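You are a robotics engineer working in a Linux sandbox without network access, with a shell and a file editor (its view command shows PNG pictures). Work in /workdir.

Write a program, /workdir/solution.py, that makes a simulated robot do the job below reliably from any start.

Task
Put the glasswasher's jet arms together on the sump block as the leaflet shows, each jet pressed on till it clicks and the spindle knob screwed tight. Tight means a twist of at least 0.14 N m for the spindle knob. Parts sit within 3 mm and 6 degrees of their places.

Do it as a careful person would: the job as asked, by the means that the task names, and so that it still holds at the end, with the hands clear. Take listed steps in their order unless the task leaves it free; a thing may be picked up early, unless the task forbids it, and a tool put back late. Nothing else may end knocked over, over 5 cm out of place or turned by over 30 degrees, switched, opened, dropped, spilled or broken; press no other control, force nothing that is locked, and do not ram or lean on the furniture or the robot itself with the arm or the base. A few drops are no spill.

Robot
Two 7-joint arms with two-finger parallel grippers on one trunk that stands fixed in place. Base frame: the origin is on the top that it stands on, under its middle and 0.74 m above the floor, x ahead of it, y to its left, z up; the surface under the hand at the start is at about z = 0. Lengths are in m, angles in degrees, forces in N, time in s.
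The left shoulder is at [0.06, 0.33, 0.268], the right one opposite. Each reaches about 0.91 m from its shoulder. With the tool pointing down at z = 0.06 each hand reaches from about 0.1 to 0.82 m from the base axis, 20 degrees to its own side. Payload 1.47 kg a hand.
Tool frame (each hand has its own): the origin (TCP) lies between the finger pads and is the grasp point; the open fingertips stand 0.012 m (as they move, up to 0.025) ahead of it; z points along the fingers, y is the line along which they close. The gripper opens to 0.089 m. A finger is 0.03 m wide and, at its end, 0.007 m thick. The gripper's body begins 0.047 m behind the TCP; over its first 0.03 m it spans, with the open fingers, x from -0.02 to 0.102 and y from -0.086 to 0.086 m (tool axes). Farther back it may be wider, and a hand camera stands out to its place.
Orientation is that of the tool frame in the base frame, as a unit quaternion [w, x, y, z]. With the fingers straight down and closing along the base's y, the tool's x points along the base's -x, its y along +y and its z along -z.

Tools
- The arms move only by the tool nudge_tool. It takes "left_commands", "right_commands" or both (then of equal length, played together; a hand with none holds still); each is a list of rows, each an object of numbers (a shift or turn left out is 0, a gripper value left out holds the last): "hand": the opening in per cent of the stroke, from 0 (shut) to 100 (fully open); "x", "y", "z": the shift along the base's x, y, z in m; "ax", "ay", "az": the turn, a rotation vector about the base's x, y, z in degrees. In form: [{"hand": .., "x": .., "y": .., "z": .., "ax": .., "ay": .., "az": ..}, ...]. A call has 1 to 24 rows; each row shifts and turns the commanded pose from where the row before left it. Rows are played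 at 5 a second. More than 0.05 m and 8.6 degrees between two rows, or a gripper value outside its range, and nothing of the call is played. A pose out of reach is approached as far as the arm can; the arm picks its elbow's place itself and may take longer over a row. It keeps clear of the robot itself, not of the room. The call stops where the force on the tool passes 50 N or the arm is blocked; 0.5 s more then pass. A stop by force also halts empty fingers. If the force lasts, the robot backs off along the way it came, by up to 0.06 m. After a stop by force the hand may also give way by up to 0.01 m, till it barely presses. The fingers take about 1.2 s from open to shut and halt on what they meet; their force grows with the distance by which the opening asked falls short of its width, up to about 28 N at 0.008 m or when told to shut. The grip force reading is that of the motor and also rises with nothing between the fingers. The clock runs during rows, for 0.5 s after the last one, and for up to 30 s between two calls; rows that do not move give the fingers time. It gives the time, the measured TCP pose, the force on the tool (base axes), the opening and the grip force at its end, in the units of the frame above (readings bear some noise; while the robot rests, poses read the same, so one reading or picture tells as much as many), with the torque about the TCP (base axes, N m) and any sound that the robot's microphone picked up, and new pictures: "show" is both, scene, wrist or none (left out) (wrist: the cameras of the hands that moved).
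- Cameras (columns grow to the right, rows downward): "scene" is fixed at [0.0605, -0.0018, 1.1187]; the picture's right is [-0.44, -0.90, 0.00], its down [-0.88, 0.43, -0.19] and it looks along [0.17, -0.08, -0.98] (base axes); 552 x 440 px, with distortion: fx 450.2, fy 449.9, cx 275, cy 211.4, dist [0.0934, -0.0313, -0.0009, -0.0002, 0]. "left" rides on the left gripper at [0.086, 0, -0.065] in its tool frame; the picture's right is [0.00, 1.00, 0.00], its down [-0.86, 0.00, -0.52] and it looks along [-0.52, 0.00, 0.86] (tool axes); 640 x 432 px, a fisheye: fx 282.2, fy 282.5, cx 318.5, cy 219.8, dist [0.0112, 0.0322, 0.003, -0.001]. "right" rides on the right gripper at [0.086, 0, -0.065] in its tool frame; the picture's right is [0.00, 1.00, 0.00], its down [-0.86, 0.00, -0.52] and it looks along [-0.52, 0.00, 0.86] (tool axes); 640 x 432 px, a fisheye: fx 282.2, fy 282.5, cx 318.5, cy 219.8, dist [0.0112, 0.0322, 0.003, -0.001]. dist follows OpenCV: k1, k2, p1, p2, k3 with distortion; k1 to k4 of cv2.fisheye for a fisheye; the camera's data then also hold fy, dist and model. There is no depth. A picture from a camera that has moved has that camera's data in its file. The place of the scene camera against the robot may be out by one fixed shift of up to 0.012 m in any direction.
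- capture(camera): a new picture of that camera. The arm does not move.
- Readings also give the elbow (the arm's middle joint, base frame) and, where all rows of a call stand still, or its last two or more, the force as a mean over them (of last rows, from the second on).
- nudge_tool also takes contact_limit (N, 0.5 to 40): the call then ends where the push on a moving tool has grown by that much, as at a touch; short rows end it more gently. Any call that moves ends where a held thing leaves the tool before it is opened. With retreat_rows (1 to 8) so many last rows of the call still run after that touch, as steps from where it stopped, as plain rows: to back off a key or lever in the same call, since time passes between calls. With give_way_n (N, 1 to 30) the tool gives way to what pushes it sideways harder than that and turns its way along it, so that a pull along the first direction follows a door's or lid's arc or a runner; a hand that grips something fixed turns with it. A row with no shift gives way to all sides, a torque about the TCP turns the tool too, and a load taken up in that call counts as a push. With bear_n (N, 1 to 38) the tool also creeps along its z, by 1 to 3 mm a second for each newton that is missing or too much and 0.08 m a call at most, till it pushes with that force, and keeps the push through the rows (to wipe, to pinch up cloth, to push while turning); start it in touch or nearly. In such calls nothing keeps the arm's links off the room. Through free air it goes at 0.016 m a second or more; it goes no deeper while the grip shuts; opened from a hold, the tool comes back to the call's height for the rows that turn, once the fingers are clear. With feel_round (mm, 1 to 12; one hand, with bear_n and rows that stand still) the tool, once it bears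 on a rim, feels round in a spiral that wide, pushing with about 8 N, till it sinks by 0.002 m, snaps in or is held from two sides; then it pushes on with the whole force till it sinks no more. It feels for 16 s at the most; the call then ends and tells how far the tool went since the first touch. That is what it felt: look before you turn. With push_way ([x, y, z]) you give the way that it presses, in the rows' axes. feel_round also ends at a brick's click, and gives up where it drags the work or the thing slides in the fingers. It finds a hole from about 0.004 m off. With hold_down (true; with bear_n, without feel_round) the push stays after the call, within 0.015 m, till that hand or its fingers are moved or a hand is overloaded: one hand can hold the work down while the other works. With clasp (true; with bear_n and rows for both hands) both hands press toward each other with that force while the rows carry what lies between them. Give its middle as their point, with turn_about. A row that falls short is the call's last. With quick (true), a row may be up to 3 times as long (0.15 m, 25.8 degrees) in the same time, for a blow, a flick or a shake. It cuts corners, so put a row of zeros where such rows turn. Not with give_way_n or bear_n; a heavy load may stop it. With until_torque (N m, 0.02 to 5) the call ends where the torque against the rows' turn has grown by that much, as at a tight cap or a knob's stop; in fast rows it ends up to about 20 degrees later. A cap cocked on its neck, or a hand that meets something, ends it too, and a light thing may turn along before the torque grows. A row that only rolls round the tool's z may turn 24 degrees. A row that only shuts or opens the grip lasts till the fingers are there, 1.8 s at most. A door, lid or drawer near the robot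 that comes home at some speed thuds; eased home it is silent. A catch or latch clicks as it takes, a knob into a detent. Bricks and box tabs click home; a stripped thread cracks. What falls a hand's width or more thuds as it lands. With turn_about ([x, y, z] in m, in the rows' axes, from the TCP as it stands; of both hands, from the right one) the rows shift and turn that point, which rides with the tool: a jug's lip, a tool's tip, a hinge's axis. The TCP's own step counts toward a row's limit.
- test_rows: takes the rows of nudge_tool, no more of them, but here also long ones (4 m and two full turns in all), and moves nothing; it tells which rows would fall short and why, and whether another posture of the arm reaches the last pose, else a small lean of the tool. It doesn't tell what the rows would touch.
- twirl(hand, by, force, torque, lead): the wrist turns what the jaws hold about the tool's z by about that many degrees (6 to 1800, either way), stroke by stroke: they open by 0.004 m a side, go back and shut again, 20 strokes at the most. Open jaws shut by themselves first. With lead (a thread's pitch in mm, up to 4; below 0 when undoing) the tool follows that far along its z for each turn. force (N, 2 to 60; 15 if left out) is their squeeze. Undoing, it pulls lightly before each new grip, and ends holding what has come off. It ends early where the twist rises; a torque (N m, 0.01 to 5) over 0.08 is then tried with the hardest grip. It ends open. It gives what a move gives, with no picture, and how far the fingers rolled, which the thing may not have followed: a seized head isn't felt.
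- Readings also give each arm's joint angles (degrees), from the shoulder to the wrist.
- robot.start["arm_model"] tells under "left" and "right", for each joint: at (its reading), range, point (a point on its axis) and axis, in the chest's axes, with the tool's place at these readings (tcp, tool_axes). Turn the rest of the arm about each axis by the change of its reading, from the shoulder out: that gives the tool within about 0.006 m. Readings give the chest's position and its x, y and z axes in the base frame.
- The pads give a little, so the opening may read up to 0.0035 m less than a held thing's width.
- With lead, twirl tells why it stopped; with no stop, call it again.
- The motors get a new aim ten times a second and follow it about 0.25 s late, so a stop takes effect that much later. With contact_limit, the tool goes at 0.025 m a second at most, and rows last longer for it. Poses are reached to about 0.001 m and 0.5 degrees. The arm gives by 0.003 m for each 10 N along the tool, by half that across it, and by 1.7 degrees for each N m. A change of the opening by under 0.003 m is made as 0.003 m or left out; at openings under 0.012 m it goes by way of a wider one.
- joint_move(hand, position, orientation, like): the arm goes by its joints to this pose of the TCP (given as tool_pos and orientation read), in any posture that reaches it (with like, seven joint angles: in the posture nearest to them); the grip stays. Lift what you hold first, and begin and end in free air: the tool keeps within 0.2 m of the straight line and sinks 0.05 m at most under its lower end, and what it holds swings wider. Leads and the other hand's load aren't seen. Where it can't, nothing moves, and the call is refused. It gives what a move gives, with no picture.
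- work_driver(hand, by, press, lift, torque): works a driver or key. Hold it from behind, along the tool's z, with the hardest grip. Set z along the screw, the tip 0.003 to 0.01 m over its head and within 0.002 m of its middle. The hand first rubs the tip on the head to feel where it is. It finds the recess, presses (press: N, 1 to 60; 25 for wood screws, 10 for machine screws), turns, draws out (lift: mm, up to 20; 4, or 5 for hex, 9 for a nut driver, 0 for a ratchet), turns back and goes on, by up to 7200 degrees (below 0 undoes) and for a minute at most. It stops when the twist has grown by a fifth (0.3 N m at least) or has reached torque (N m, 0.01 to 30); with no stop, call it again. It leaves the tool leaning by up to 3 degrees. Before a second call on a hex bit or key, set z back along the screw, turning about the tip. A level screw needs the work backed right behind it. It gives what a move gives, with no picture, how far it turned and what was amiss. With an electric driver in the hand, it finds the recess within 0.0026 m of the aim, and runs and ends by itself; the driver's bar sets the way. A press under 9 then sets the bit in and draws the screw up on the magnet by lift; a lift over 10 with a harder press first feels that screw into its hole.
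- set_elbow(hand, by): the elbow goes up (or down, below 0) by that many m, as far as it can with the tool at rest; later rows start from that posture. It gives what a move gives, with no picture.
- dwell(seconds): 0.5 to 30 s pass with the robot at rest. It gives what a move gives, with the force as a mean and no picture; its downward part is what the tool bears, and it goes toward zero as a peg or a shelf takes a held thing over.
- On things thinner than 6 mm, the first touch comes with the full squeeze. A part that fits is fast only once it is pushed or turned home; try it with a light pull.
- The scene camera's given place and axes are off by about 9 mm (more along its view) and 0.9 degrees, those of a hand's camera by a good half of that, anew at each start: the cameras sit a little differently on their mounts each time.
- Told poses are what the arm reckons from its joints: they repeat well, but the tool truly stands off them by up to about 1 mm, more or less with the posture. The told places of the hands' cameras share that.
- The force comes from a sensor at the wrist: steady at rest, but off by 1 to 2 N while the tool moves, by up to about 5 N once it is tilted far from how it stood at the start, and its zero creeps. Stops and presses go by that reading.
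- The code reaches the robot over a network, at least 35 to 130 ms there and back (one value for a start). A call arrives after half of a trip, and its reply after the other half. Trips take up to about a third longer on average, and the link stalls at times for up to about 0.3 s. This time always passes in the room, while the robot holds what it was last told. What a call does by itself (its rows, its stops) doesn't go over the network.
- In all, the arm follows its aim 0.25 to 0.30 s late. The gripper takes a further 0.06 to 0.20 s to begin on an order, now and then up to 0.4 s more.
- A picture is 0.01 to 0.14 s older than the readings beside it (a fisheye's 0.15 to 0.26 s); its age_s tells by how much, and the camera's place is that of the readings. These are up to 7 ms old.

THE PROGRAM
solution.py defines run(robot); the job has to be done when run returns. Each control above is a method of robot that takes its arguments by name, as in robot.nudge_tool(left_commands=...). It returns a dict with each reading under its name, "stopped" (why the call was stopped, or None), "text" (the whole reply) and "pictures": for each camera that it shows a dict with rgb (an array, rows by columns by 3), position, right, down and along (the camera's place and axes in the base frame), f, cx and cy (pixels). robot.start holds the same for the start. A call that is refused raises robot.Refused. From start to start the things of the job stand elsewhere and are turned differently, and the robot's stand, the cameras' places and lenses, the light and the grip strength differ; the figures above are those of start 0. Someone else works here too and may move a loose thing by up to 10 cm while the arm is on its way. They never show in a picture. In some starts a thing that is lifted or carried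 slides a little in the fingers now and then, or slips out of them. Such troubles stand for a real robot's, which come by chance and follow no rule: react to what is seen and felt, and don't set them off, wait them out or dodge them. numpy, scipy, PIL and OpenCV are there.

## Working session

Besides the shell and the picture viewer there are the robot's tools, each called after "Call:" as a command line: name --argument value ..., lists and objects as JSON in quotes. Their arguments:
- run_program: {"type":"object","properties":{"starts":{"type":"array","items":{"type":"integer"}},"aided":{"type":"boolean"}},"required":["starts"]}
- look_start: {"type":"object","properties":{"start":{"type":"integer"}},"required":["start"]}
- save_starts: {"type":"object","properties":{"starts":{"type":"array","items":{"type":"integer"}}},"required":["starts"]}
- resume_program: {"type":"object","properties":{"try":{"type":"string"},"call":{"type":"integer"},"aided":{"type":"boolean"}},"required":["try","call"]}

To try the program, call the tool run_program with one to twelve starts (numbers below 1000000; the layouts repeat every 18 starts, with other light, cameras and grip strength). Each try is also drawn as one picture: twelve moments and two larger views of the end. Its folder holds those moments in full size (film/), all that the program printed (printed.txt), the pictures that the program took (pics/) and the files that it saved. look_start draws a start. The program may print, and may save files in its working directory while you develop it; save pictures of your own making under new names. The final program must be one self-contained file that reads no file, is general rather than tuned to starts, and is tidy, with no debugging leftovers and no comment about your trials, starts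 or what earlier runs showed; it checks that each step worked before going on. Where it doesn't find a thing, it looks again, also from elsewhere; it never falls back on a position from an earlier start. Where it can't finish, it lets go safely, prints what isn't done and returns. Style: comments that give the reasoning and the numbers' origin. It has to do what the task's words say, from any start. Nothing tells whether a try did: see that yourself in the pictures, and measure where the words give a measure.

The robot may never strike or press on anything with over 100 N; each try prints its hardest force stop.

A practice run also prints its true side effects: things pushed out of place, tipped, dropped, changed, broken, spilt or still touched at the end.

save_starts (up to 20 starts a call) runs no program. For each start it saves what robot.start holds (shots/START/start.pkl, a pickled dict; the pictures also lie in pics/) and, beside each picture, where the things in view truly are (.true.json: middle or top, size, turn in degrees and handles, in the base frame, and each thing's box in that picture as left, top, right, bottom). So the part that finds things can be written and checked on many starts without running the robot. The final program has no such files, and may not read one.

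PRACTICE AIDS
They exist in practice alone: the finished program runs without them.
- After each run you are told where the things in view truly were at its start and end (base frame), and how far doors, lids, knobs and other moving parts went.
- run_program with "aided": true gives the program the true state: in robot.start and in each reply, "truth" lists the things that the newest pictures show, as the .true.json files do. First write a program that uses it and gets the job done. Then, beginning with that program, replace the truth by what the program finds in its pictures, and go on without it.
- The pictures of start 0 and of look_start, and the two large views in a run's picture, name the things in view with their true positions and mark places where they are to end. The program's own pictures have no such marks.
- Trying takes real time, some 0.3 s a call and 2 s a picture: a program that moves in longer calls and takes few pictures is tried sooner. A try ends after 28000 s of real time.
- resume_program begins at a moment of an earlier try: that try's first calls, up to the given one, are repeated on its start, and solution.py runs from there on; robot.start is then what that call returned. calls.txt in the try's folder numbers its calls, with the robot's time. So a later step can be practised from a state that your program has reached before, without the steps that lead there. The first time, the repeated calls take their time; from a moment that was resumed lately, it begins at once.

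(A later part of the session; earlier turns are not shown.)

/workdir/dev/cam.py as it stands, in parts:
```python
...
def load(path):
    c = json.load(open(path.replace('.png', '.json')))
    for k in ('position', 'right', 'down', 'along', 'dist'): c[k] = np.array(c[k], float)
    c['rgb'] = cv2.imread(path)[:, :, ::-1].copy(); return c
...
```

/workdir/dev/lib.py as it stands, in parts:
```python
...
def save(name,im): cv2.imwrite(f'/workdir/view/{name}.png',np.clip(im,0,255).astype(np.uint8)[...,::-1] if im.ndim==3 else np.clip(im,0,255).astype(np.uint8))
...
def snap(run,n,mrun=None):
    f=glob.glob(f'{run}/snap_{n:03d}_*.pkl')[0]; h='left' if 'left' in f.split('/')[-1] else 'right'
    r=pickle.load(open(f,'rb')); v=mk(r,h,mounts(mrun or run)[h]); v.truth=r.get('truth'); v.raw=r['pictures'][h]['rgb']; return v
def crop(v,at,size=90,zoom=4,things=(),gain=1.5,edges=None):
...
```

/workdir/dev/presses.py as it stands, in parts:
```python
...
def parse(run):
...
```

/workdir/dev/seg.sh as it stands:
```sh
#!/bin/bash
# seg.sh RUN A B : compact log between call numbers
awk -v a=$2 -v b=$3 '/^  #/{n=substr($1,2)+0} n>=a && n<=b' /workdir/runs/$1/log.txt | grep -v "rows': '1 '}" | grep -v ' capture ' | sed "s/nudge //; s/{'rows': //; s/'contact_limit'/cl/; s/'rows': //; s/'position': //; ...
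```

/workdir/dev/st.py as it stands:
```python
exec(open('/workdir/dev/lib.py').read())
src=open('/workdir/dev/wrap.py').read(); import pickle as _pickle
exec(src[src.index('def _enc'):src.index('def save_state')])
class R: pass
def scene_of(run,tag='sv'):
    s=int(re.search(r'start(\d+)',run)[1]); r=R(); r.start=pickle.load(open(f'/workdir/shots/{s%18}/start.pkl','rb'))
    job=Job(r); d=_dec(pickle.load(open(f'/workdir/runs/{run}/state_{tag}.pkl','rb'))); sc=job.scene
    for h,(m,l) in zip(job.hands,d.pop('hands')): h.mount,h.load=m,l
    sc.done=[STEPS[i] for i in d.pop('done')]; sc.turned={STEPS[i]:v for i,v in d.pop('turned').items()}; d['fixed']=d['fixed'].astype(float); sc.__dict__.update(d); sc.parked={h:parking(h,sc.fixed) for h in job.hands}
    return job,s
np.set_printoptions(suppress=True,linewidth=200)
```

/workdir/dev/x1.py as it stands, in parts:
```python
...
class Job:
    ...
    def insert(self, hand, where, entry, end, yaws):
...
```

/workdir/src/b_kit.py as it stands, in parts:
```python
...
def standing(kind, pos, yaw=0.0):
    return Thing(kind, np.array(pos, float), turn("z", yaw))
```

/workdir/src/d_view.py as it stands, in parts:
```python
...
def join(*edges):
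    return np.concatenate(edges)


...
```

```bash
cd /workdir && cat > /tmp/p2.py <<'EOF'
import sys; sys.path.insert(0,'/workdir/dev'); from presses import *
for run,step,k in [(59,'4',0),(59,'4',6),(56,'4',0),(60,'5',0),(54,'9',0),(57,'7',0),(57,'7',6),(65,'7',0),(62,'7',0),(58,'12',0),(61,'12',0)]:
    p=[p for p in parse('/workdir/runs/018_start%d'%run) if p['step']==step][k]; r=p['rows']; lev=94.8 if int(step)<10 else 130.8
    print(run,step,k,'#',r[0][0],r[0][1],'xy',r[0][3][:2],' '.join('%.1f(%.0f,%.0f,%.0f)%s'%(x[3][2]-p['over']-lev,*x[4],'+' if x[5] else '') for x in r[1:]), 'dxy',(r[-1][3]-r[0][3])[:2].round(1))
EOF
python /tmp/p2.py; dev/seg.sh 018_start59 125 150 | grep FIT;  dev/seg.sh 018_start59 150 187 | grep 'FIT\|Tr'
```

```text
59 4 0 # 251 r xy [ 324.3 -214.1] 5.4(0,0,-0) 3.0(0,1,-0) 0.5(-0,-0,1) -0.6(-1,-3,6) -1.0(-1,-5,12) -1.2(-0,-4,15) -1.5(0,-3,20) -3.1(1,-1,23) -3.7(-1,-3,28) -3.8(0,-3,31) -3.9(-0,-2,37) dxy [-2.2 -1.9]
59 4 6 # 482 r xy [ 327.5 -214.8] 0.6(-0,0,2) -0.2(0,-3,5) -0.6(-0,-2,10) -0.9(0,-4,13) -1.3(1,-3,18) -1.4(0,-2,23) -3.7(1,-2,25)+ dxy [-1.  -1.2]
56 4 0 # 223 r xy [ 324.6 -215.6] 5.4(-0,0,-1) 2.3(0,1,0) 0.8(-0,0,2) -0.4(-0,-2,7) -0.9(-0,-2,11) -1.1(0,-0,15) -2.0(0,-3,19)+ dxy [ 0.1 -1. ]
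60 5 0 # 359 r xy [ 324.  -169.4] 1.1(0,0,3) -0.8(1,1,5) -1.3(1,0,10) -1.1(0,1,13) -1.5(1,1,18) -2.3(1,0,23) -3.4(1,1,25) -3.6(-1,2,32) -3.7(0,3,36) dxy [-0.9  0.4]
54 9 0 # 535 r xy [321.8 -44.5] 0.8(0,0,2) 0.4(0,0,5) 0.0(1,1,9) -0.5(1,0,14) -1.5(-0,2,17) -2.3(-0,1,20) -3.0(-0,4,23) -4.4(-0,6,24) -9.9(-2,2,24) -10.1(-3,-1,30) -10.3(-2,-1,34) dxy [-1.7 -1.1]
57 7 0 # 294 l xy [323.6 -81.7] -2.8(1,-0,2) -3.1(0,0,5) -3.3(1,-0,9) -3.7(0,1,12) -3.9(0,1,17) -4.2(0,2,21) -5.2(0,1,24) -7.7(1,0,24) -8.0(-0,2,28) -8.2(-1,5,34) -8.7(-1,5,38) dxy [-0.2  0.6]
57 7 6 # 534 l xy [318.1 -82.1] -3.1(0,1,2) -3.6(1,2,6) -3.5(1,2,10) -3.8(0,2,12) -4.2(-0,3,17) -4.5(0,3,21) -4.9(0,2,24) -7.2(-0,3,26)+ dxy [-0.4  0.6]
65 7 0 # 486 r xy [322.  -89.4] -3.4(0,0,1) -3.7(1,-1,6) -3.9(1,-1,11) -4.2(0,0,14) -4.9(2,2,16) -5.6(1,2,21) -5.9(2,2,27) -6.1(1,3,30) -6.3(1,2,36) dxy [-0.3  0.4]
62 7 0 # 347 r xy [324.8 -88.8] 3.1(0,-0,1) 2.6(0,0,5) 2.6(1,0,9) 2.1(0,2,13) -1.9(1,-2,14) -2.3(-0,-6,21) -2.8(1,-4,23) -4.3(2,-4,26) -8.3(1,-1,24) -8.5(-1,-5,30) -8.6(0,-4,34) dxy [-1.  -1.8]
58 12 0 # 550 r xy [ 424.9 -217.9] -6.0(0,0,1) -7.3(1,-0,4) -8.2(2,-0,5) -9.7(3,-0,8) -10.8(0,-0,12) -11.6(0,-0,16) -12.7(2,-0,18) -13.1(3,0,21) -13.6(2,1,25) -14.2(2,-0,30) -14.7(2,0,35) dxy [ 0.4 -0.1]
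61 12 0 # 589 r xy [ 425.8 -167.3] -5.8(2,-1,1) -7.4(2,-1,4) -8.4(3,-1,6) -9.9(4,-1,8) -10.9(2,-1,12) -12.0(2,-1,15) -12.6(3,-1,18) -13.5(4,-1,21)+ dxy [ 0.7 -1. ]
FIT check_load slip ring d[-0. -0. -0.] r[0. 0.2 0. ] at [297. 41.7 0. ] yaw -120.0 worth 0.80 free [-1.7 -0.1 26.3] tilt -0.7 w0.89
FIT check_load slip ring d[ 0.3 -0.1 0. ] r[-0. 2.2 0. ] at [296.7 40.5 50.4] yaw -120.0 worth 0.65 free [-2.4 -0.1 26.9] tilt -0.9 w0.79
FIT check_load slip ring d[-0. 0. 0.] r[-0. -0.2 -0. ] at [ 308.3 -177.3 176.3] yaw -149.8 worth 0.63 free [ 0.9 -0. 23.3] tilt -0.2 w0.60
FIT measure_block block d[0.5 0.6 0. ] r[0. 0. 0.] at [ 325.9 -166.7 0. ] yaw -89.9 worth 0.55 
FIT check_seated slip ring d[-0.4 -0.4 -0.1] r[0. 0. 0.] at [ 325.5 -167.2 65.9] yaw -89.9 worth 0.67 
FIT pick wash arm d[ 0.2 -0.6 0. ] r[0. 0. 0.] at [398.8 268. 0. ] yaw 89.3 worth 0.86 
FIT check_load wash arm d[ 0.1 -0. -0. ] r[ 0. -0.1 -0. ] at [398.9 268.1 -0. ] yaw 89.3 worth 0.76 free [ 0. 0. 26.9] tilt 0.0 w0.83
FIT check_load wash arm d[-0.1 0.1 -0. ] r[ 0. 0.1 -0. ] at [398.4 268.2 50. ] yaw 89.3 worth 0.69 free [-0. 0.1 27. ] tilt 0.2 w0.72
FIT check_load wash arm d[-0.2 0.1 -0. ] r[-0. 0.5 0. ] at [ 290.8 -166.2 175.7] yaw 90.3 worth 0.69 free [ 0.1 0.1 27.1] tilt 0.4 w0.69
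FIT measure_block block d[-0.1 0.1 0. ] r[0. 0. 0.] at [ 325.8 -166.6 0. ] yaw -89.9 worth 0.78 
FIT check_seated wash arm d[-0.5 -1.2 0.1] r[0. 0. 0.] at [ 325.3 -167.8 75.1] yaw -89.9 worth 0.57 
FIT pick blue jet d[-0.5 -0.2 0. ] r[0. 0. 0.] at [423. -97.6 0. ] yaw 0.0 worth 0.97 
Trouble: the blue jet is no longer between the fingers.
```

```bash
cd /workdir && dev/seg.sh 018_start54 528 568 | grep 'FIT\|Trou' | cut -c1-150; echo; dev/seg.sh 018_start62 340 372 | grep 'FIT check_l\|FIT find\|Trou'| cut -c1-150; echo;  dev/seg.sh 018_start57 288 320 | grep 'FIT check_l\|FIT find\|Trou'| cut -c1-150; cat > /tmp/p3.py <<'EOF'
import sys; sys.path.insert(0,'/workdir/dev'); from presses import *
# first attempts: depth when the force first passes 12 N, against the play model
for run in sorted(glob.glob('/workdir/runs/018*')):
    txt=[]
    for p in parse(run):
        r=p['rows']; s=int(p['step'])
        if len(r)<3 or 'bear_n' in r[2][2]: continue
        lev=94.8 if s<10 else 130.8; x={4:48,5:48,6:84,7:84,8:120,9:120}.get(s,100)
        dip=(x-17)*np.tan(np.radians(3.8)) if s<10 else 87*np.tan(np.radians(7.2))
        e=[q for q in r[1:] if q[4][2]>9 or q[5]]
        if e: txt.append('%d:%.1f/%.1f%s'%(s,r[1][3][2]-p['over']-lev+dip,e[0][3][2]-p['over']-lev+dip,'+' if any(q[5] for q in r) else 'x'))
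    print(run[-2:],' '.join(txt))
EOF
python /tmp/p3.py
```

```text
FIT check_load blue jet d[-0. -0. -0.] r[0. 0.4 0. ] at [319.9 -50. 262.6] yaw -87.0 worth 0.73 free [-0.3 0. 27. ] tilt 0.4 w0.73
FIT measure_block block d[-1.5 8.1 0. ] r[ 0. 0. -0.2] at [ 324.7 -159.8 0. ] yaw -90.1 worth 0.67 
FIT measure_arm wash arm d[ 5.7 -0.6 0. ] r[ 0. 0. -0.5] at [ 324.4 -165.5 75. ] yaw -87.7 worth 0.93 
FIT check_load blue jet d[-0.1 -0. 0. ] r[0. 0.3 0. ] at [319.4 -39.1 116.8] yaw -87.0 worth 0.70 free [-0. 0. 26.7] tilt 0.2 w0.68
FIT measure_arm wash arm d[4.1 0.2 0. ] r[ 0. 0. -0.1] at [ 325.1 -163.9 75. ] yaw -87.8 worth 0.79 
FIT find_nipple wash arm d[ 1. -1.3 0. ] r[0. 0. 0.] at [ 326.1 -165.2 75. ] yaw -87.8 worth 0.40 
FIT check_load blue jet d[ 3.4 0.1 -0. ] r[ 0. -8.5 0. ] at [320.7 -42.9 116.6] yaw -87.0 worth 0.58 free [ 2. 0.2 22.6] tilt -4.3 w0.49
FIT measure_arm wash arm d[4.7 0. 0. ] r[ 0. 0. -0.3] at [ 324.9 -164.6 75. ] yaw -88.2 worth 0.73 
FIT find_nipple wash arm d[0.7 0.2 0. ] r[0. 0. 0.] at [ 325.6 -164.3 75. ] yaw -88.2 worth 0.23 
FIT check_load blue jet d[ 0.3 -0.1 0. ] r[ 0. -1.6 0. ] at [320. -38.1 112.7] yaw -86.8 worth 0.56 free [-1.6 0.1 23.6] tilt -4.4 w0.76
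FIT measure_arm wash arm d[3. 0. 0.] r[0. 0. 3.] at [ 324.8 -162.8 75. ] yaw -85.2 worth 0.00 
Trouble: the wash arm is not where it was.

FIT check_load blue jet d[-0. -0. 0.] r[ 0. 0.2 -0. ] at [323.5 -63. 260.4] yaw -89.5 worth 0.83 free [ 2.9 -0.1 29.3] tilt 0.1 w0.82
FIT check_load blue jet d[0. 0. 0.] r[-0. -0.6 -0. ] at [325. -93.2 117.1] yaw -89.6 worth 0.70 free [ 2.6 -0. 29.6] tilt -0.5 w0.69
FIT find_nipple wash arm d[0. 0.5 0. ] r[0. 0. 0.] at [ 325.2 -173.5 75. ] yaw -89.8 worth 0.43 
FIT check_load blue jet d[-1. -0.1 0. ] r[ 0. 5.1 -0. ] at [324.2 -93.1 116.7] yaw -89.5 worth 0.48 free [ 5.9 0.1 26. ] tilt 0.5 w0.39
FIT find_nipple wash arm d[-0.1 0.4 0. ] r[0. 0. 0.] at [ 325.2 -179.5 75. ] yaw -88.9 worth 0.41 

FIT check_load blue jet d[ 0.1 -0.1 -0. ] r[-0. -0.3 0. ] at [321.7 -76.3 262.3] yaw 91.8 worth 0.75 free [-1.4 -0.1 28.6] tilt -0.5 w0.75
FIT check_load blue jet d[0.1 0.1 0. ] r[ 0. -1.6 0. ] at [321.1 -78.6 116.5] yaw 91.7 worth 0.67 free [-1.5 -0.1 28.6] tilt -1.3 w0.74
FIT find_nipple wash arm d[-0.1 -0.5 0. ] r[0. 0. 0.] at [ 325.1 -166.9 75. ] yaw -88.6 worth 0.79 
FIT check_load blue jet d[-0.3 -0.4 -0. ] r[ 0. -0.5 -0. ] at [321.8 -79.1 116.4] yaw 91.7 worth 0.16 free [ 0.2 -0.4 26.7] tilt -1.9 w0.16
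FIT find_nipple wash arm d[-0.2 -0.8 0. ] r[0. 0. 0.] at [ 325.1 -166.9 75. ] yaw -88.2 worth 0.75 
54 4:2.9/1.3+ 5:2.5/1.2+ 6:10.8/9.9x 6:2.3/0.5+ 7:1.8/0.6+ 8:6.2/-0.1+ 9:7.6/6.8x 9:7.3/6.2x 9:6.7/0.3+ 12:5.5/1.6+
55 4:1.9/1.3+ 5:2.6/0.8+ 6:3.8/1.0+ 7:2.0/1.4+ 8:1.7/0.3+
56 4:7.5/1.2+ 5:3.0/1.3+ 6:2.0/0.9+ 7:1.8/0.6+ 8:1.9/0.5+ 9:7.8/6.4x 9:1.9/-0.2+ 12:4.7/0.6x 12:4.8/1.1x 12:4.7/1.4x 12:4.5/1.6x
57 4:7.3/1.1+ 5:2.7/1.0+ 6:8.5/0.4+ 7:1.7/0.8x 7:4.9/0.5x 7:1.4/1.0+ 8:7.2/6.2x 8:7.1/0.2+ 9:1.9/0.4+ 12:4.9/0.7x 12:9.9/6.4x 12:10.0/6.5x 12:9.8/6.4x
58 4:6.7/0.2+ 5:6.6/0.3+ 6:9.1/1.0+ 7:1.7/-0.6+ 8:1.8/0.1+ 9:1.8/-0.2+ 12:5.0/0.2x 13:8.2/-0.3+
59 4:7.5/1.1x 4:5.1/1.2x 4:2.7/1.5+ 5:2.8/-0.3+ 6:6.4/0.8+ 7:1.8/0.2+ 8:6.1/0.1+ 9:1.9/0.5x 9:7.7/6.3x 9:1.9/0.7x 9:1.8/0.9x
60 4:7.5/0.6+ 5:3.2/0.8x 5:6.4/0.7+ 6:1.9/1.1+ 7:2.0/1.0x 7:2.2/1.0x 7:2.2/0.9+ 8:1.8/0.2+
61 4:8.0/0.7+ 5:3.4/1.2+ 6:7.3/0.5+ 7:1.9/0.5+ 8:1.8/0.2+ 9:1.8/-0.2+ 12:5.2/0.1+ 13:4.4/0.8x 13:4.0/0.8x 13:4.5/0.6x 13:4.6/0.6x
62 4:6.6/1.1+ 5:3.7/0.9+ 7:7.6/6.6x 7:7.7/6.7x 7:2.7/0.6+ 8:7.3/5.4x 8:5.9/0.1+ 9:2.5/0.5x 9:6.8/5.1x 9:2.3/0.1+ 12:-4.3/-31.4x 12:-3.8/-32.4x 12:-4.5/-15.2x
63 4:7.3/1.4+ 5:3.4/0.8+ 6:10.6/0.7+ 7:2.1/0.7+ 8:2.2/0.6+ 9:7.6/6.7x 9:2.1/-0.6+ 12:10.4/7.1x 12:4.9/1.1x 13:8.9/-0.1+
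64 4:2.2/1.1+ 5:6.3/0.4+ 6:1.7/0.7+ 7:2.1/0.8+
65 4:1.8/1.1+ 5:2.7/1.1+ 6:2.1/0.4+ 7:1.1/0.6x 7:4.4/3.6x 7:5.0/4.2x
```

```bash
cd /workdir && for x in "54 358" "54 848" "59 187" "60 231" "60 776" "61 133" "65 154" "65 409"; do set -- $x; echo "== $x"; W=140 dev/seg.sh 018_start$1 $(($2-6)) $2 | grep -v '^FIT\|^STEP' | tail -4; done
```

```text
== 54 358
 #355 r 2 y+0.6 z-47.9 -> [147.3 115.5 47.2] F[0.0 0.1 0.2] w29.6 g0 
 #356 r {cl: 5 1 z-20.1 -> [147.8 115.3 27.2] F[0.0 0.1 0.3] w29.6 g0 
 #357 r 1 hand=0 -> [147.7 115.3 27.2] F[0.0 0.2 0.1] w0.0 g23 
Trouble: the blue jet is no longer between the fingers.
== 54 848
 #844 r 2 z+50 -> [419.2 -102.4 77.6] F[0.4 -0.2 0.2] w16.0 g28 
 #847 r 6 z+212.7 -> [419.0 -103.0 290.2] F[0.6 -0.1 -0.2] w16.0 g27 
 #848 joint r {[0.417 -0.48 0.29] -> [462.8 -245.8 290.7] F[2.8 -6.9 2.5] w0.0 g23 stopped: the held thing left the tool {heard: thud
Trouble: the red jet is no longer between the fingers.
== 59 187
 #184 r 2 x-0.5 y-0.2 z-47.9 -> [423.1 -97.4 47.3] F[-0.3 0.3 0.0] w30.1 g0 
 #185 r {cl: 5 1 z-20.1 -> [423.0 -97.7 27.2] F[0.0 0.0 0.0] w30.1 g0 
 #186 r 1 hand=0 -> [423.0 -97.7 27.3] F[-0.2 -0.1 0.0] w0.0 g22 
Trouble: the blue jet is no longer between the fingers.
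== 60 231
 #225 l 1 hand=0 -> [419.9 312.6 27.0] F[-0.2 -0.6 0.4] w43.9 g28 
 #228 l 2 z+50 -> [419.6 312.7 77.1] F[0.2 -0.7 -2.2] w43.9 g28 
 #231 l 6 z+213.2 -> [419.5 312.4 200.1] F[-0.1 -0.3 -0.3] w7.9 g1 row 4: the held thing left the tool 
Trouble: the wash arm is no longer between the fingers.
== 60 776
 #772 r 2 z+50 -> [120.0 120.6 77.5] F[0.2 0.1 0.8] w17.6 g28 
 #775 r 6 y-0.2 z+212.7 -> [119.7 121.5 289.3] F[-0.2 0.2 1.1] w17.6 g28 
 #776 joint r {[0.324 -0.134 0.29] -> [249.3 23.9 297.0] F[5.1 -2.2 1.3] w0.0 g22 stopped: the held thing left the tool {heard: thud thud th
Trouble: the blue jet is no longer between the fingers.
== 61 133
 #130 l 2 x-1.2 y-0.6 z-56.4 -> [495.4 308.8 38.4] F[-0.1 0.0 -0.1] w46.3 g0 
 #131 l {cl: 5 1 z-12.6 -> [495.4 308.9 25.8] F[0.0 -0.3 0.0] w46.3 g0 
 #132 l 1 hand=0 -> [495.3 308.9 25.7] F[0.1 -0.1 0.1] w0.0 g23 
Trouble: the slip ring is no longer between the fingers.
== 65 154
 #151 l 3 y-0.9 z+87 -> [291.4 -168.4 289.5] F[0.0 0.1 -2.7] w44.0 g28 
 #152 joint l {[0.151 -0.004 0.29] -> [151.3 -4.5 290.7] F[0.3 -0.2 -2.2] w44.0 g29 
 #154 l 7 x-1 y+3.6 z-248 -> [151.4 -3.9 168.1] F[0.5 -0.3 0.3] w12.5 g1 row 4: the held thing left the tool {heard: thud
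Trouble: the wash arm is no longer between the fingers.
== 65 409
 #405 r 2 y-7 z+50 -> [181.6 211.1 79.8] F[0.4 -0.1 -0.6] w17.6 g17 
 #408 r 6 y-29.6 z+210.6 -> [181.5 181.6 290.3] F[0.0 0.0 0.2] w17.6 g28 
 #409 joint r {[0.322 -0.112 0.29] -> [283.4 64.8 304.9] F[10.8 -4.5 2.6] w0.0 g23 stopped: the held thing left the tool {heard: thud
Trouble: the blue jet is no longer between the fingers.
```

```bash
cd /workdir && W=200 dev/seg.sh 018_start55 395 405 | tail -8;  W=230 dev/seg.sh 018_start55 462 475 | tail -9; W=200 dev/seg.sh 018_start55 543 550 | tail -6
```

```text
 #399 test_rows left 2 x-128.2 y+107.6 z-257.8: left hand would fall short: row 2 (row 2: the arm would meet the robots body; short by 0.023 m and 0.0 degrees; no clear posture reaches the last pose f
 #400 joint l {[0.282 0.192 0.29] -> [282.1 191.3 289.8] F[1.5 0.4 -1.6] w28.3 g0 
 #401 test_rows left 2 x-145 y+83.7 z-257.8: left hand would fall short: row 2 (row 2: the arm would meet the robots body; short by 0.028 m and 0.0 degrees; no clear posture reaches the last pose from
 #402 joint l {[0.244 0.146 0.29] -> [243.5 146.1 289.6] F[1.2 0.7 -1.2] w28.3 g0 
 #403 test_rows left 2 x-107.6 y+128.2 z-257.8: left hand would fall short: row 2 (row 2: the arm would meet the robots body; short by 0.024 m and 0.0 degrees; no clear posture reaches the last pose f
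 #404 joint l {[0.294 0.219 0.29] -> [294.8 219.0 289.6] F[1.6 0.4 -1.8] w28.3 g0 
 #405 test_rows left 2 x-157.3 y+57.3 z-257.8: left hand would fall short: row 2 (row 2: the arm would meet the robots body; short by 0.034 m and 0.0 degrees; no clear posture reaches the last pose fr
Trouble: no hand can take the blue jet.
 #466 test_rows right 1 x-98.1 y+35.7 z-258.4: right hand would fall short: row 1 (row 1: the arm would meet the other arm; short by 0.144 m and 0.0 degrees; no clear posture reaches the last pose from here)
 #467 joint r {[0.202 0.198 0.29] -> [203.0 197.8 289.7] F[0.0 0.0 -0.3] w88.6 g0 
 #468 test_rows right 1 x-67.1 y+80 z-258.4: right hand would fall short: row 1 (row 1: the arm would meet the other arm; short by 0.17 m and 0.0 degrees; no clear posture reaches the last pose from here; it does with the tool tur
 #469 joint r {[0.255 0.21 0.29] -> [255.2 209.6 289.5] F[-0.1 -0.1 -0.1] w88.6 g0 
 #471 r 1 hand=33 -> [255.4 209.6 289.7] F[-0.1 -0.2 -0.1] w29.7 g0 
 #472 r 6 x-87.4 y+50.5 z-189.9 -> [168.3 260.2 100.0] F[0.0 0.0 0.0] w29.7 g0 
FIT pick blue jet d[ 0.8 -3.1 0. ] r[0. 0. 0.] at [135.3 276.3 0. ] yaw 0.0 worth 0.89 
 #475 r 2 x-21.2 y+9.6 z-47.9 -> [148.0 269.1 55.7] F[0.4 -0.2 0.1] w29.7 g0 {right hand out of reach approached as far as the arm can: "row 2 (row 2: the arm would meet the robots body; short by 0.003 m and 0.0 degrees)"
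Trouble: the right hand was held up on its way.
 #545 r 1 hand=33 -> [239.9 191.2 290.5] F[0.3 0.1 -0.1] w29.7 g0 
 #546 r 6 x-77.4 y+65 z-189.9 -> [163.7 256.3 100.2] F[0.0 0.0 -0.1] w29.7 g0 
FIT pick blue jet d[ 1.8 -5.1 0. ] r[0. 0. 0.] at [135.3 276.2 0. ] yaw 0.0 worth 0.85 
 #549 r 2 x-17.7 y+11.2 z-47.9 -> [145.0 268.4 52.5] F[-0.1 -0.1 0.3] w29.7 g0 
 #550 r {cl: 5 1 x-8.2 y+6.9 z-20.1 -> [144.1 268.1 51.1] F[0.1 0.0 0.1] w29.7 g0 {right hand out of reach approached as far as the arm can: "row 1 (row 1: the arm would meet the robots body; short by
Trouble: the fingers met something beside the blue jet.
```

```bash
cd /workdir && W=200 dev/seg.sh 018_start64 118 126 | tail -7;  W=200 dev/seg.sh 018_start64 246 253 | tail -6; W=230 dev/seg.sh 018_start64 417 424 | tail -8; W=200 dev/seg.sh 018_start64 482 489 | tail -6;  W=200 dev/seg.sh 018_start65 144 150 | tail -5
```

```text
FIT check_load slip ring d[ 0.2 -0. -0. ] r[-0. 0.2 0. ] at [132. 20. 49.5] yaw 100.0 worth 0.72 free [-2.1 -0.1 27.5] tilt -1.7 w0.79
 #120 l 6 z+214.3 -> [132.0 20.1 289.1] F[0.4 -0.2 -1.0] w33.2 g28 
 #121 joint l {[0.225 -0.167 0.29] -> [225.2 -167.5 290.2] F[0.5 0.3 -0.4] w33.2 g28 
 #124 l 3 x-6.2 y+17.9 z-88.2 az-0.1 -> [218.6 -148.8 202.3] F[0.5 -0.4 -0.5] w33.2 g28 
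FIT check_load slip ring d[-0.2 -0.1 0. ] r[-0. -0.2 -0. ] at [ 218.7 -148.5 176.1] yaw 110.0 worth 0.85 free [-1.1 -0.2 26.6] tilt -0.9 w0.88
FIT measure_block block d[5.8 6.6 0. ] r[0. 0. 0.] at [ 231.4 -160.8 0. ] yaw -90.0 worth 0.32 
Trouble: the spindle is not where it was.
 #247 joint l {[0.226 -0.167 0.29] -> [227.3 -166.1 290.1] F[0.5 -0.1 -1.9] w44.0 g28 
 #249 test_rows left 1 x-35 y-0.8 z-87.1 az+0.1: left hand would fall short: row 1 (row 1: the arm would meet the other arm; short by 0.013 m and 0.0 degrees; no clear posture reaches the last pose fr
 #251 l 3 x+35 y-0.6 z-87.1 az+0.1 -> [261.1 -167.8 203.0] F[0.7 0.1 -2.2] w44.0 g28 
FIT check_load wash arm d[-0.1 0. 0. ] r[-0. 0.2 -0. ] at [ 261. -168.3 176.1] yaw 90.1 worth 0.74 free [ 0.4 0.1 27. ] tilt 0.2 w0.72
FIT measure_block block d[6.7 0.4 0. ] r[0. 0. 0.] at [ 232.6 -167.9 0. ] yaw -90.0 worth 0.28 
Trouble: the spindle is not where it was.
 #417 l 2 z+50 -> [350.9 -61.3 77.3] F[0.1 0.1 -0.6] w18.1 g28 
FIT check_load blue jet d[0.1 0.1 0. ] r[-0. -0.5 -0. ] at [351.4 -62. 49.7] yaw 130.0 worth 0.78 free [ 0.3 -0. 27.5] tilt -0.7 w0.77
 #420 l 6 z+212.7 -> [351.4 -61.6 289.6] F[0.5 0.3 -0.6] w18.1 g28 
 #421 joint_move left {[0.225 -0.248 0.29] REFUSED it found no way there; nothing moved
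 #422 joint_move left {[0.225 -0.248 0.29] REFUSED it found no way there; nothing moved
 #423 joint_move left {[0.226 -0.248 0.29] REFUSED it found no way there; nothing moved
 #424 joint_move left {[0.225 -0.255 0.29] REFUSED it found no way there; nothing moved
Trouble: the blue jet cannot be brought to its seat.
 #485 r 6 x+10.1 y+27.7 z+210.5 -> [232.7 56.5 290.1] F[-0.3 0.1 -0.2] w18.1 g28 
 #486 joint r {[0.427 -0.062 0.29] -> [427.1 -61.8 289.7] F[-0.7 0.3 0.6] w18.1 g28 
FIT check_load blue jet d[-0.1 -0. 0. ] r[-0. 0.5 0. ] at [427.5 -61.7 259.8] yaw -4.2 worth 0.82 free [ 2.5 0. 30.3] tilt 1.1 w0.85
FIT measure_block block d[-7.4 6.8 0. ] r[0. 0. 1.4] at [445.7 27.1 0. ] yaw -92.3 worth 0.27 
FIT measure_arm wash arm d[4.8 0.7 0. ] r[ 0. 0. -14.4] at [446.1 22.2 75. ] yaw -107.1 worth 0.31 
Trouble: the wash arm is not where it was.
 #145 joint l {[0.326 -0.169 0.29] -> [327.1 -168.4 290.0] F[0.2 0.0 -2.2] w44.0 g28 
 #148 l 3 x-35 y+1.6 z-87 -> [291.3 -168.0 204.0] F[0.4 0.0 -2.3] w44.0 g27 
FIT check_load wash arm d[-0.2 -0. 0. ] r[-0. 0.3 0. ] at [ 291.3 -167.4 176.8] yaw 90.3 worth 0.67 free [-1.4 -0.1 28.1] tilt -0.5 w0.70
FIT measure_block block d[0.2 5.1 0. ] r[0. 0. 0.] at [ 326. -161.7 0. ] yaw -89.7 worth 0.32 
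Trouble: the spindle is not where it was.
```

```bash
cd /workdir && W=170 dev/seg.sh 018_start62 1150 1243 | sed -n '/STEP 11/,/STATE 11/p' | grep -v joint | tail -22; head -c 600 runs/018_start62/calls.txt
```

```text
 #1193 l 2 x-0.3 y+0.1 z-51.2 az+0.1 -> [351.5 288.1 43.3] F[-1.0 0.8 0.8] w43.6 g0 {stops so far: 3 the hardest at 51 N
 #1194 l {cl: 5 1 z-16.8 -> [351.6 288.3 27.2] F[-0.9 1.2 0.6] w43.6 g0 {stops so far: 3 the hardest at 51 N
 #1195 l 1 hand=0 -> [351.5 288.3 27.2] F[-1.0 1.0 1.1] w32.0 g28 {stops so far: 3 the hardest at 51 N
FIT check_load rinse arm d[-0. 0.1 -0. ] r[ 0. -0.2 0.2] at [351.4 288.5 -0. ] yaw 90.3 worth 0.71 free [ 1.3 0.1 25.9] tilt 0.3 w0.88
 #1198 l 2 z+50 -> [351.0 288.3 76.3] F[-0.5 1.1 -0.9] w32.0 g28 {stops so far: 3 the hardest at 51 N
FIT check_load rinse arm d[-0.1 -0.2 -0. ] r[0. 0. 0.2] at [351.3 288.2 50. ] yaw 90.4 worth 0.67 free [ 0.9 0.1 26.3] tilt 0.3 w0.83
 #1201 l 6 x-0.2 z+213.1 -> [351.3 289.0 289.7] F[-0.5 0.8 -0.7] w32.0 g28 {stops so far: 3 the hardest at 51 N
 #1205 l 3 x+0.8 y-35 z-86.8 az-0.3 -> [325.9 -201.9 203.8] F[-1.0 1.0 0.2] w32.0 g28 {stops so far: 3 the hardest at 51 N
FIT check_load rinse arm d[ 0.1 -0.2 0. ] r[-0. -0.1 -0. ] at [ 325.9 -201.1 176.1] yaw 180.0 worth 0.54 free [-1.6 -0.4 28.4] tilt -0.5 w0.61
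FIT measure_block block d[-5.3 -6.5 0. ] r[0. 0. 0.] at [ 320.5 -173.2 0. ] yaw -89.8 worth 0.64 
 #1208 l 1 x-5.2 y+28.3 z-15 ay-0.1 az+0.4 -> [320.5 -173.3 188.3] F[-0.5 0.8 -0.5] w32.0 g27 {stops so far: 3 the hardest at 51 N
 #1209 l {cl: 4 2 z-45.1 -> [321.0 -173.7 183.6] F[-0.9 1.4 0.8] w32.0 g28 row 1: TOUCH {stops so far: 3 the hardest at 51 N
 #1210 l {bear_n: 10 feel_round: 3 push_way: [0 0 -1] 3 -> [318.6 -175.3 182.0] F[-0.2 2.4 8.7] w32.0 g27 {the left tool went since the first touch: [-0.0024 -0.0013 -0.0
 TEXT [the left tool went since the first touch: [-0.0024 -0.0013 -0.0013] stops so far: 3 the hardest at 51 N]
 #1211 l {cl: 4 1 z-38.8 -> [318.8 -174.1 180.9] F[-1.3 0.6 -0.7] w32.0 g28 row 1: TOUCH {stops so far: 3 the hardest at 51 N
 #1212 l {bear_n: 10 feel_round: 3 push_way: [0 0 -1] 3 -> [291.7 -176.6 126.4] F[-3.0 3.1 8.8] w31.6 g28 {the left tool went since the first touch: [-0.0251 -0.0016 -0.0
 TEXT [the left tool went since the first touch: [-0.0251 -0.0016 -0.0503] stops so far: 3 the hardest at 51 N]
 #1213 l 1 hand=48 -> [292.0 -176.7 126.9] F[0.6 0.2 1.5] w42.8 g0 {stops so far: 3 the hardest at 51 N
 #1214 l 2 x-7.4 y-2.3 z+59.5 -> [284.5 -177.8 180.5] F[-1.0 1.1 0.1] w42.8 g0 {stops so far: 3 the hardest at 51 N
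FIT check_seated rinse arm d[ 0.2 -0.6 0.9] r[0. 0. 0.] at [ 320.7 -173.8 117.9] yaw 0.2 worth 0.22 
 #1217 l 3 x-12.9 y-4 z+104.1 -> [271.4 -181.3 284.7] F[-1.3 1.2 0.3] w42.8 g0 {stops so far: 3 the hardest at 51 N
STATE 11 after call 1217 time 1466.9
1 3.8 s joint_move
2 5.9 s joint_move
3 6.7 s nudge_tool
4 7.5 s nudge_tool
5 7.5 s capture
6 9.8 s joint_move
7 11.4 s nudge_tool
8 12.2 s nudge_tool
9 12.2 s capture
10 16.3 s joint_move
11 17.7 s nudge_tool
12 18.4 s nudge_tool
13 18.5 s capture
14 20.7 s joint_move
15 23.3 s nudge_tool
16 24.1 s nudge_tool
17 24.1 s capture
18 26.6 s joint_move
19 27.4 s nudge_tool
20 28.2 s nudge_tool
21 28.3 s capture
22 32.3 s joint_move
23 35.3 s joint_move
24 36.1 s nudge_tool
25 36.9 s nudge_tool
26 36.9 s capture
27 41.8 s joint_move
28 43.6 s nudge_tool
29 44.4 s nudge_tool
30 44.4 s capture
31 46.
```

```bash
cd /workdir && cat > dev/loads.py <<'EOF'
# per pick: successive check_load changes (dx, tilt, worth, free z); prints only those that moved
import re,glob,sys,numpy as np
alld={}
for run in sorted(glob.glob('/workdir/runs/'+sys.argv[1]+'*')):
    seqs=[];n=0
    for l in open(run+'/log.txt'):
        if l.startswith('  #'): n=int(l[3:].split()[0])
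        if l.startswith('FIT pick'): seqs.append([])
        if 'contact_limit' in l and seqs and len(seqs[-1])>1: seqs.append([None]*50)
        m=re.match(r'FIT check_load (.*?) d\[(.*?)\] r\[(.*?)\].*worth ([\d.]+) free \[(.*?)\] tilt (\S+)',l)
        if m: seqs[-1].append((m[1],n,float(m[2].split()[0]),float(m[3].split()[1]),float(m[4]),np.array(m[5].split(),float),float(m[3].split()[2])))
    for s in seqs:
        if not s or s[0] is None: continue
        for i,e in enumerate(s): alld.setdefault((e[0],min(i,2)),[]).append(e[2:5])
        if any(abs(e[2])>0.9 or abs(e[3])>4 or e[4]<0.35 for e in s[1:]):
            print(run[-2:],s[0][0],' | '.join('#%d %.1f t%.1f w%.2f z%.1f'%(e[1],e[2],e[3],e[4],e[5][2]) for e in s))
for k in sorted(alld):
    a=np.array(alld[k]); print(k,len(a),'dx med %.1f mad %.2f'%(np.median(a[:,0]),np.median(abs(a[:,0]-np.median(a[:,0])))*1.5),'tilt med %.1f mad %.1f'%(np.median(a[:,1]),np.median(abs(a[:,1]-np.median(a[:,1])))*1.5),'worth %.2f min %.2f'%(np.median(a[:,2]),a[:,2].min()))
EOF
python dev/loads.py 018
```

```text
54 blue jet #240 1.1 t-1.1 w0.68 z26.4 | #243 -0.1 t0.2 w0.83 z27.1 | #248 0.8 t1.4 w0.15 z25.4 | #251 -0.6 t3.1 w0.35 z27.5
56 filter #86 0.3 t-0.2 w0.57 z55.8 | #89 1.3 t-1.1 w0.66 z57.0 | #97 -0.9 t-0.1 w0.54 z56.1 | #100 0.4 t-1.5 w0.59 z56.2
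57 red jet #1250 -0.3 t-0.1 w0.23 z32.1 | #1253 0.3 t-2.1 w0.23 z31.3 | #1258 -0.1 t-0.3 w0.32 z32.2 | #1261 0.2 t-0.2 w0.34 z32.9
58 filter #79 -0.1 t0.0 w0.49 z53.4 | #82 1.0 t-0.8 w0.60 z53.6 | #87 -0.0 t-0.0 w0.58 z54.8 | #90 -0.1 t0.1 w0.60 z53.9
58 slip ring #108 -0.0 t-0.4 w0.85 z26.0 | #111 -0.0 t-0.1 w0.84 z26.0 | #118 0.1 t-0.2 w0.18 z21.8
58 rinse arm #509 0.4 t-2.6 w0.73 z26.9 | #512 -0.5 t1.4 w0.65 z29.4 | #519 1.3 t0.4 w0.46 z29.4
60 overflow pipe #50 1.0 t-0.6 w0.84 z57.8 | #53 0.1 t-0.1 w0.96 z57.7 | #59 -0.0 t0.0 w0.96 z57.8 | #62 0.4 t-0.4 w0.32 z56.5
61 wash arm #212 0.9 t0.4 w0.79 z27.1 | #215 -0.0 t-0.1 w0.75 z27.4 | #222 -0.8 t1.3 w0.26 z28.3
63 red jet #148 -0.2 t0.8 w0.61 z30.6 | #151 1.0 t-3.4 w0.72 z30.6
65 blue jet #474 -0.6 t-0.3 w0.19 z19.7 | #477 0.2 t0.1 w0.27 z26.7 | #482 -0.4 t1.6 w0.35 z27.3 | #485 -0.1 t0.0 w0.34 z25.9
65 blue jet #592 0.2 t-1.5 w0.21 z32.5 | #595 -2.7 t7.4 w0.36 z31.6 | #600 0.9 t-2.5 w0.44 z27.9 | #603 -0.2 t0.0 w0.41 z29.0
65 blue jet #707 0.6 t-0.2 w0.31 z26.6 | #710 -0.6 t5.4 w0.29 z28.3 | #715 0.1 t0.0 w0.39 z27.9 | #718 0.1 t0.1 w0.33 z28.9
('blue jet', 0) 103 dx med 0.4 mad 0.30 tilt med -0.4 mad 0.6 worth 0.71 min 0.19
('blue jet', 1) 103 dx med 0.0 mad 0.15 tilt med -0.1 mad 0.6 worth 0.78 min 0.27
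('blue jet', 2) 183 dx med 0.0 mad 0.00 tilt med -0.1 mad 0.3 worth 0.75 min 0.15
('filter', 0) 12 dx med 0.3 mad 0.22 tilt med -0.2 mad 0.3 worth 0.59 min 0.45
('filter', 1) 12 dx med 0.1 mad 0.30 tilt med 0.0 mad 0.2 worth 0.62 min 0.55
('filter', 2) 24 dx med -0.1 mad 0.30 tilt med 0.0 mad 0.2 worth 0.63 min 0.54
('overflow pipe', 0) 12 dx med 0.9 mad 0.08 tilt med -0.6 mad 0.3 worth 0.76 min 0.72
('overflow pipe', 1) 12 dx med 0.1 mad 0.15 tilt med -0.1 mad 0.2 worth 0.94 min 0.72
('overflow pipe', 2) 24 dx med -0.1 mad 0.15 tilt med 0.0 mad 0.2 worth 0.94 min 0.32
('red jet', 0) 28 dx med 0.2 mad 0.38 tilt med -0.1 mad 0.3 worth 0.60 min 0.23
('red jet', 1) 28 dx med 0.1 mad 0.15 tilt med -0.5 mad 0.7 worth 0.68 min 0.23
('red jet', 2) 46 dx med 0.1 mad 0.15 tilt med -0.2 mad 0.3 worth 0.70 min 0.32
('rinse arm', 0) 7 dx med 0.4 mad 0.60 tilt med -0.4 mad 0.4 worth 0.68 min 0.62
('rinse arm', 1) 7 dx med 0.0 mad 0.15 tilt med 0.1 mad 0.2 worth 0.65 min 0.62
('rinse arm', 2) 7 dx med 0.1 mad 0.30 tilt med -0.1 mad 0.3 worth 0.54 min 0.46
('slip ring', 0) 15 dx med 0.1 mad 0.45 tilt med -0.3 mad 0.6 worth 0.79 min 0.65
('slip ring', 1) 15 dx med 0.0 mad 0.15 tilt med 0.0 mad 0.3 worth 0.72 min 0.61
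('slip ring', 2) 15 dx med 0.0 mad 0.15 tilt med -0.2 mad 0.5 worth 0.67 min 0.18
('spacer', 0) 9 dx med 0.1 mad 0.15 tilt med -0.1 mad 0.3 worth 0.67 min 0.52
('spacer', 1) 9 dx med 0.1 mad 0.15 tilt med -0.1 mad 0.2 worth 0.78 min 0.62
('spacer', 2) 7 dx med 0.0 mad 0.00 tilt med 0.1 mad 0.3 worth 0.78 min 0.67
('spindle knob', 0) 3 dx med 0.2 mad 1.05 tilt med 1.1 mad 1.0 worth 0.53 min 0.47
('spindle knob', 1) 3 dx med -0.2 mad 0.15 tilt med 0.3 mad 0.1 worth 0.54 min 0.46
('spindle knob', 2) 2 dx med 0.1 mad 0.23 tilt med 0.3 mad 0.2 worth 0.51 min 0.46
('wash arm', 0) 15 dx med -0.1 mad 0.30 tilt med 0.4 mad 0.3 worth 0.77 min 0.68
('wash arm', 1) 15 dx med 0.0 mad 0.15 tilt med 0.0 mad 0.2 worth 0.71 min 0.50
('wash arm', 2) 14 dx med 0.0 mad 0.15 tilt med 0.0 mad 0.2 worth 0.67 min 0.26
```

```bash
cd /workdir && cat > dev/slides.py <<'EOF'
# from the truth in aided runs: the held part in the tool frame at each check_load
import re,glob,sys,pickle,numpy as np
from scipy.spatial.transform import Rotation
np.set_printoptions(suppress=True)
for run in sorted(glob.glob('/workdir/runs/'+sys.argv[1]+'*')):
    seqs=[];n=0
    for l in open(run+'/log.txt'):
        if l.startswith('  #'): n=int(l[3:].split()[0])
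        if l.startswith('FIT pick'): seqs.append([])
        if 'contact_limit' in l and seqs and len(seqs[-1])>1: seqs.append([None])
        m=re.match(r'FIT check_load (.*?) d\[.*worth ([\d.]+) free',l)
        if m and (not seqs[-1] or seqs[-1][0] is not None):
            f=glob.glob(f'{run}/snap_{n:03d}_*.pkl')[0]; h='left' if 'left' in f.split('/')[-1] else 'right'; r=pickle.load(open(f,'rb'))
            q=r[h+'_orientation']; R=Rotation.from_quat([*q[1:],q[0]]).as_matrix(); p=np.array(r[h+'_tool_pos'])
            c=[t for t in r['truth'] or [] if t['name']==m[1]]
            if not c: continue
            t=min(c,key=lambda t:np.linalg.norm(t['centre']-p)); loc=(t['centre']-p)@R*1e3
            if np.linalg.norm(loc)<70: seqs[-1].append((m[1],n,loc,t.get('tilt'),float(m[2]),r[h+'_width']))
    for s in seqs:
        if len(s)<2 or s[0] is None: continue
        if max(np.abs(e[2]-s[0][2]).max() for e in s)>1.9 or max(e[3] or 0 for e in s)>3:
            print(run[-2:],s[0][0],' | '.join('#%d %s t%s w%.2f'%(e[1],e[2].round(1),e[3],e[4]) for e in s))
EOF
python dev/slides.py 018
```

```text
54 blue jet #240 [-0.3 -1.  18.1] t0 w0.68 | #243 [-0.6 -0.8 18.4] t0 w0.83 | #248 [ 1.5 -0.1 22. ] t1 w0.15 | #251 [ 1.   0.4 21.7] t1 w0.35
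57 red jet #1128 [ 0.4  1.1 19.3] t89 w0.35 | #1131 [ 0.6  1.2 19.8] t89 w0.38 | #1136 [ 0.3  0.5 19.5] t79 w0.48 | #1139 [-0.1  0.1 19.3] t79 w0.45
57 red jet #1250 [-0.  -0.9 19.4] t90 w0.23 | #1253 [ 0.3 -1.1 19.6] t90 w0.23 | #1258 [ 0.5 -1.  18.9] t92 w0.32 | #1261 [ 0.8 -1.1 19.5] t92 w0.34
58 slip ring #108 [-0.3  0.5 20.3] t0 w0.85 | #111 [-0.   0.3 20.8] t0 w0.84 | #118 [-0.6  0.1 18.2] t1 w0.18
60 overflow pipe #50 [-0.2 -0.8 31.8] t0 w0.84 | #53 [-0.7 -0.2 31.4] t0 w0.96 | #59 [ 0.1  0.6 32. ] t1 w0.96 | #62 [-0.3 -0.3 28.9] t0 w0.32
61 wash arm #212 [-1.3  0.2 13.1] t0 w0.79 | #215 [-1.4 -0.2 14. ] t0 w0.75 | #222 [-1.7  0.2 17.1] t1 w0.26
65 blue jet #474 [-5.7  1.2 18. ] t135 w0.19 | #477 [-5.9  1.2 18.2] t135 w0.27 | #482 [-5.9  0.9 17.8] t135 w0.35 | #485 [-6.   1.3 18.6] t134 w0.34
65 blue jet #592 [-5.9 -0.5 18.5] t135 w0.21 | #595 [-6.2 -0.1 18.4] t135 w0.36 | #600 [-6.6 -0.4 18.1] t129 w0.44 | #603 [-6.5  0.5 18.3] t131 w0.41
65 blue jet #707 [-8.5 -0.5 19.2] t135 w0.31 | #710 [-8.6  0.1 19.7] t135 w0.29 | #715 [-7.7  0.2 19.1] t130 w0.39 | #718 [-7.9  0.6 19. ] t130 w0.33
```

```bash
cd /workdir && cat > /tmp/v.py <<'EOF'
exec(open('/workdir/dev/st.py').read())
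ims=[]
for s,n,c in [(64,126,(0.225,-0.168)),(64,253,(0.225,-0.168)),(65,150,(0.325,-0.167)),(62,1207,(0.325,-0.167))]:
    v=snap('/workdir/runs/018_start%d'%s,n); b=standing('block',(*c,0),-90)
    ims.append(crop(v,(*c,0.15),(55,55),4,[b],edges=spindle_edges))
save('a',np.vstack([np.hstack(ims[:2]),np.hstack(ims[2:])]))
EOF
python /tmp/v.py; grep -h 'FIT measure_block' runs/018_start6[245]/log.txt | awk '{print $NF}' | tr '\n' ' '
```

```text
0.74 0.39 0.68 0.45 0.49 0.67 0.58 0.56 0.53 0.49 0.55 0.51 0.48 0.68 0.61 0.65 0.65 0.48 0.64 0.60 0.76 0.50 0.47 0.73 0.57 0.93 0.88 0.32 0.44 0.28 0.53 0.61 0.62 0.27 0.72 0.61 0.64 0.39 0.28 0.66 0.46 0.72 0.47 0.59 0.32 0.88 0.64 0.52 0.59 0.54 0.69 0.73 
```

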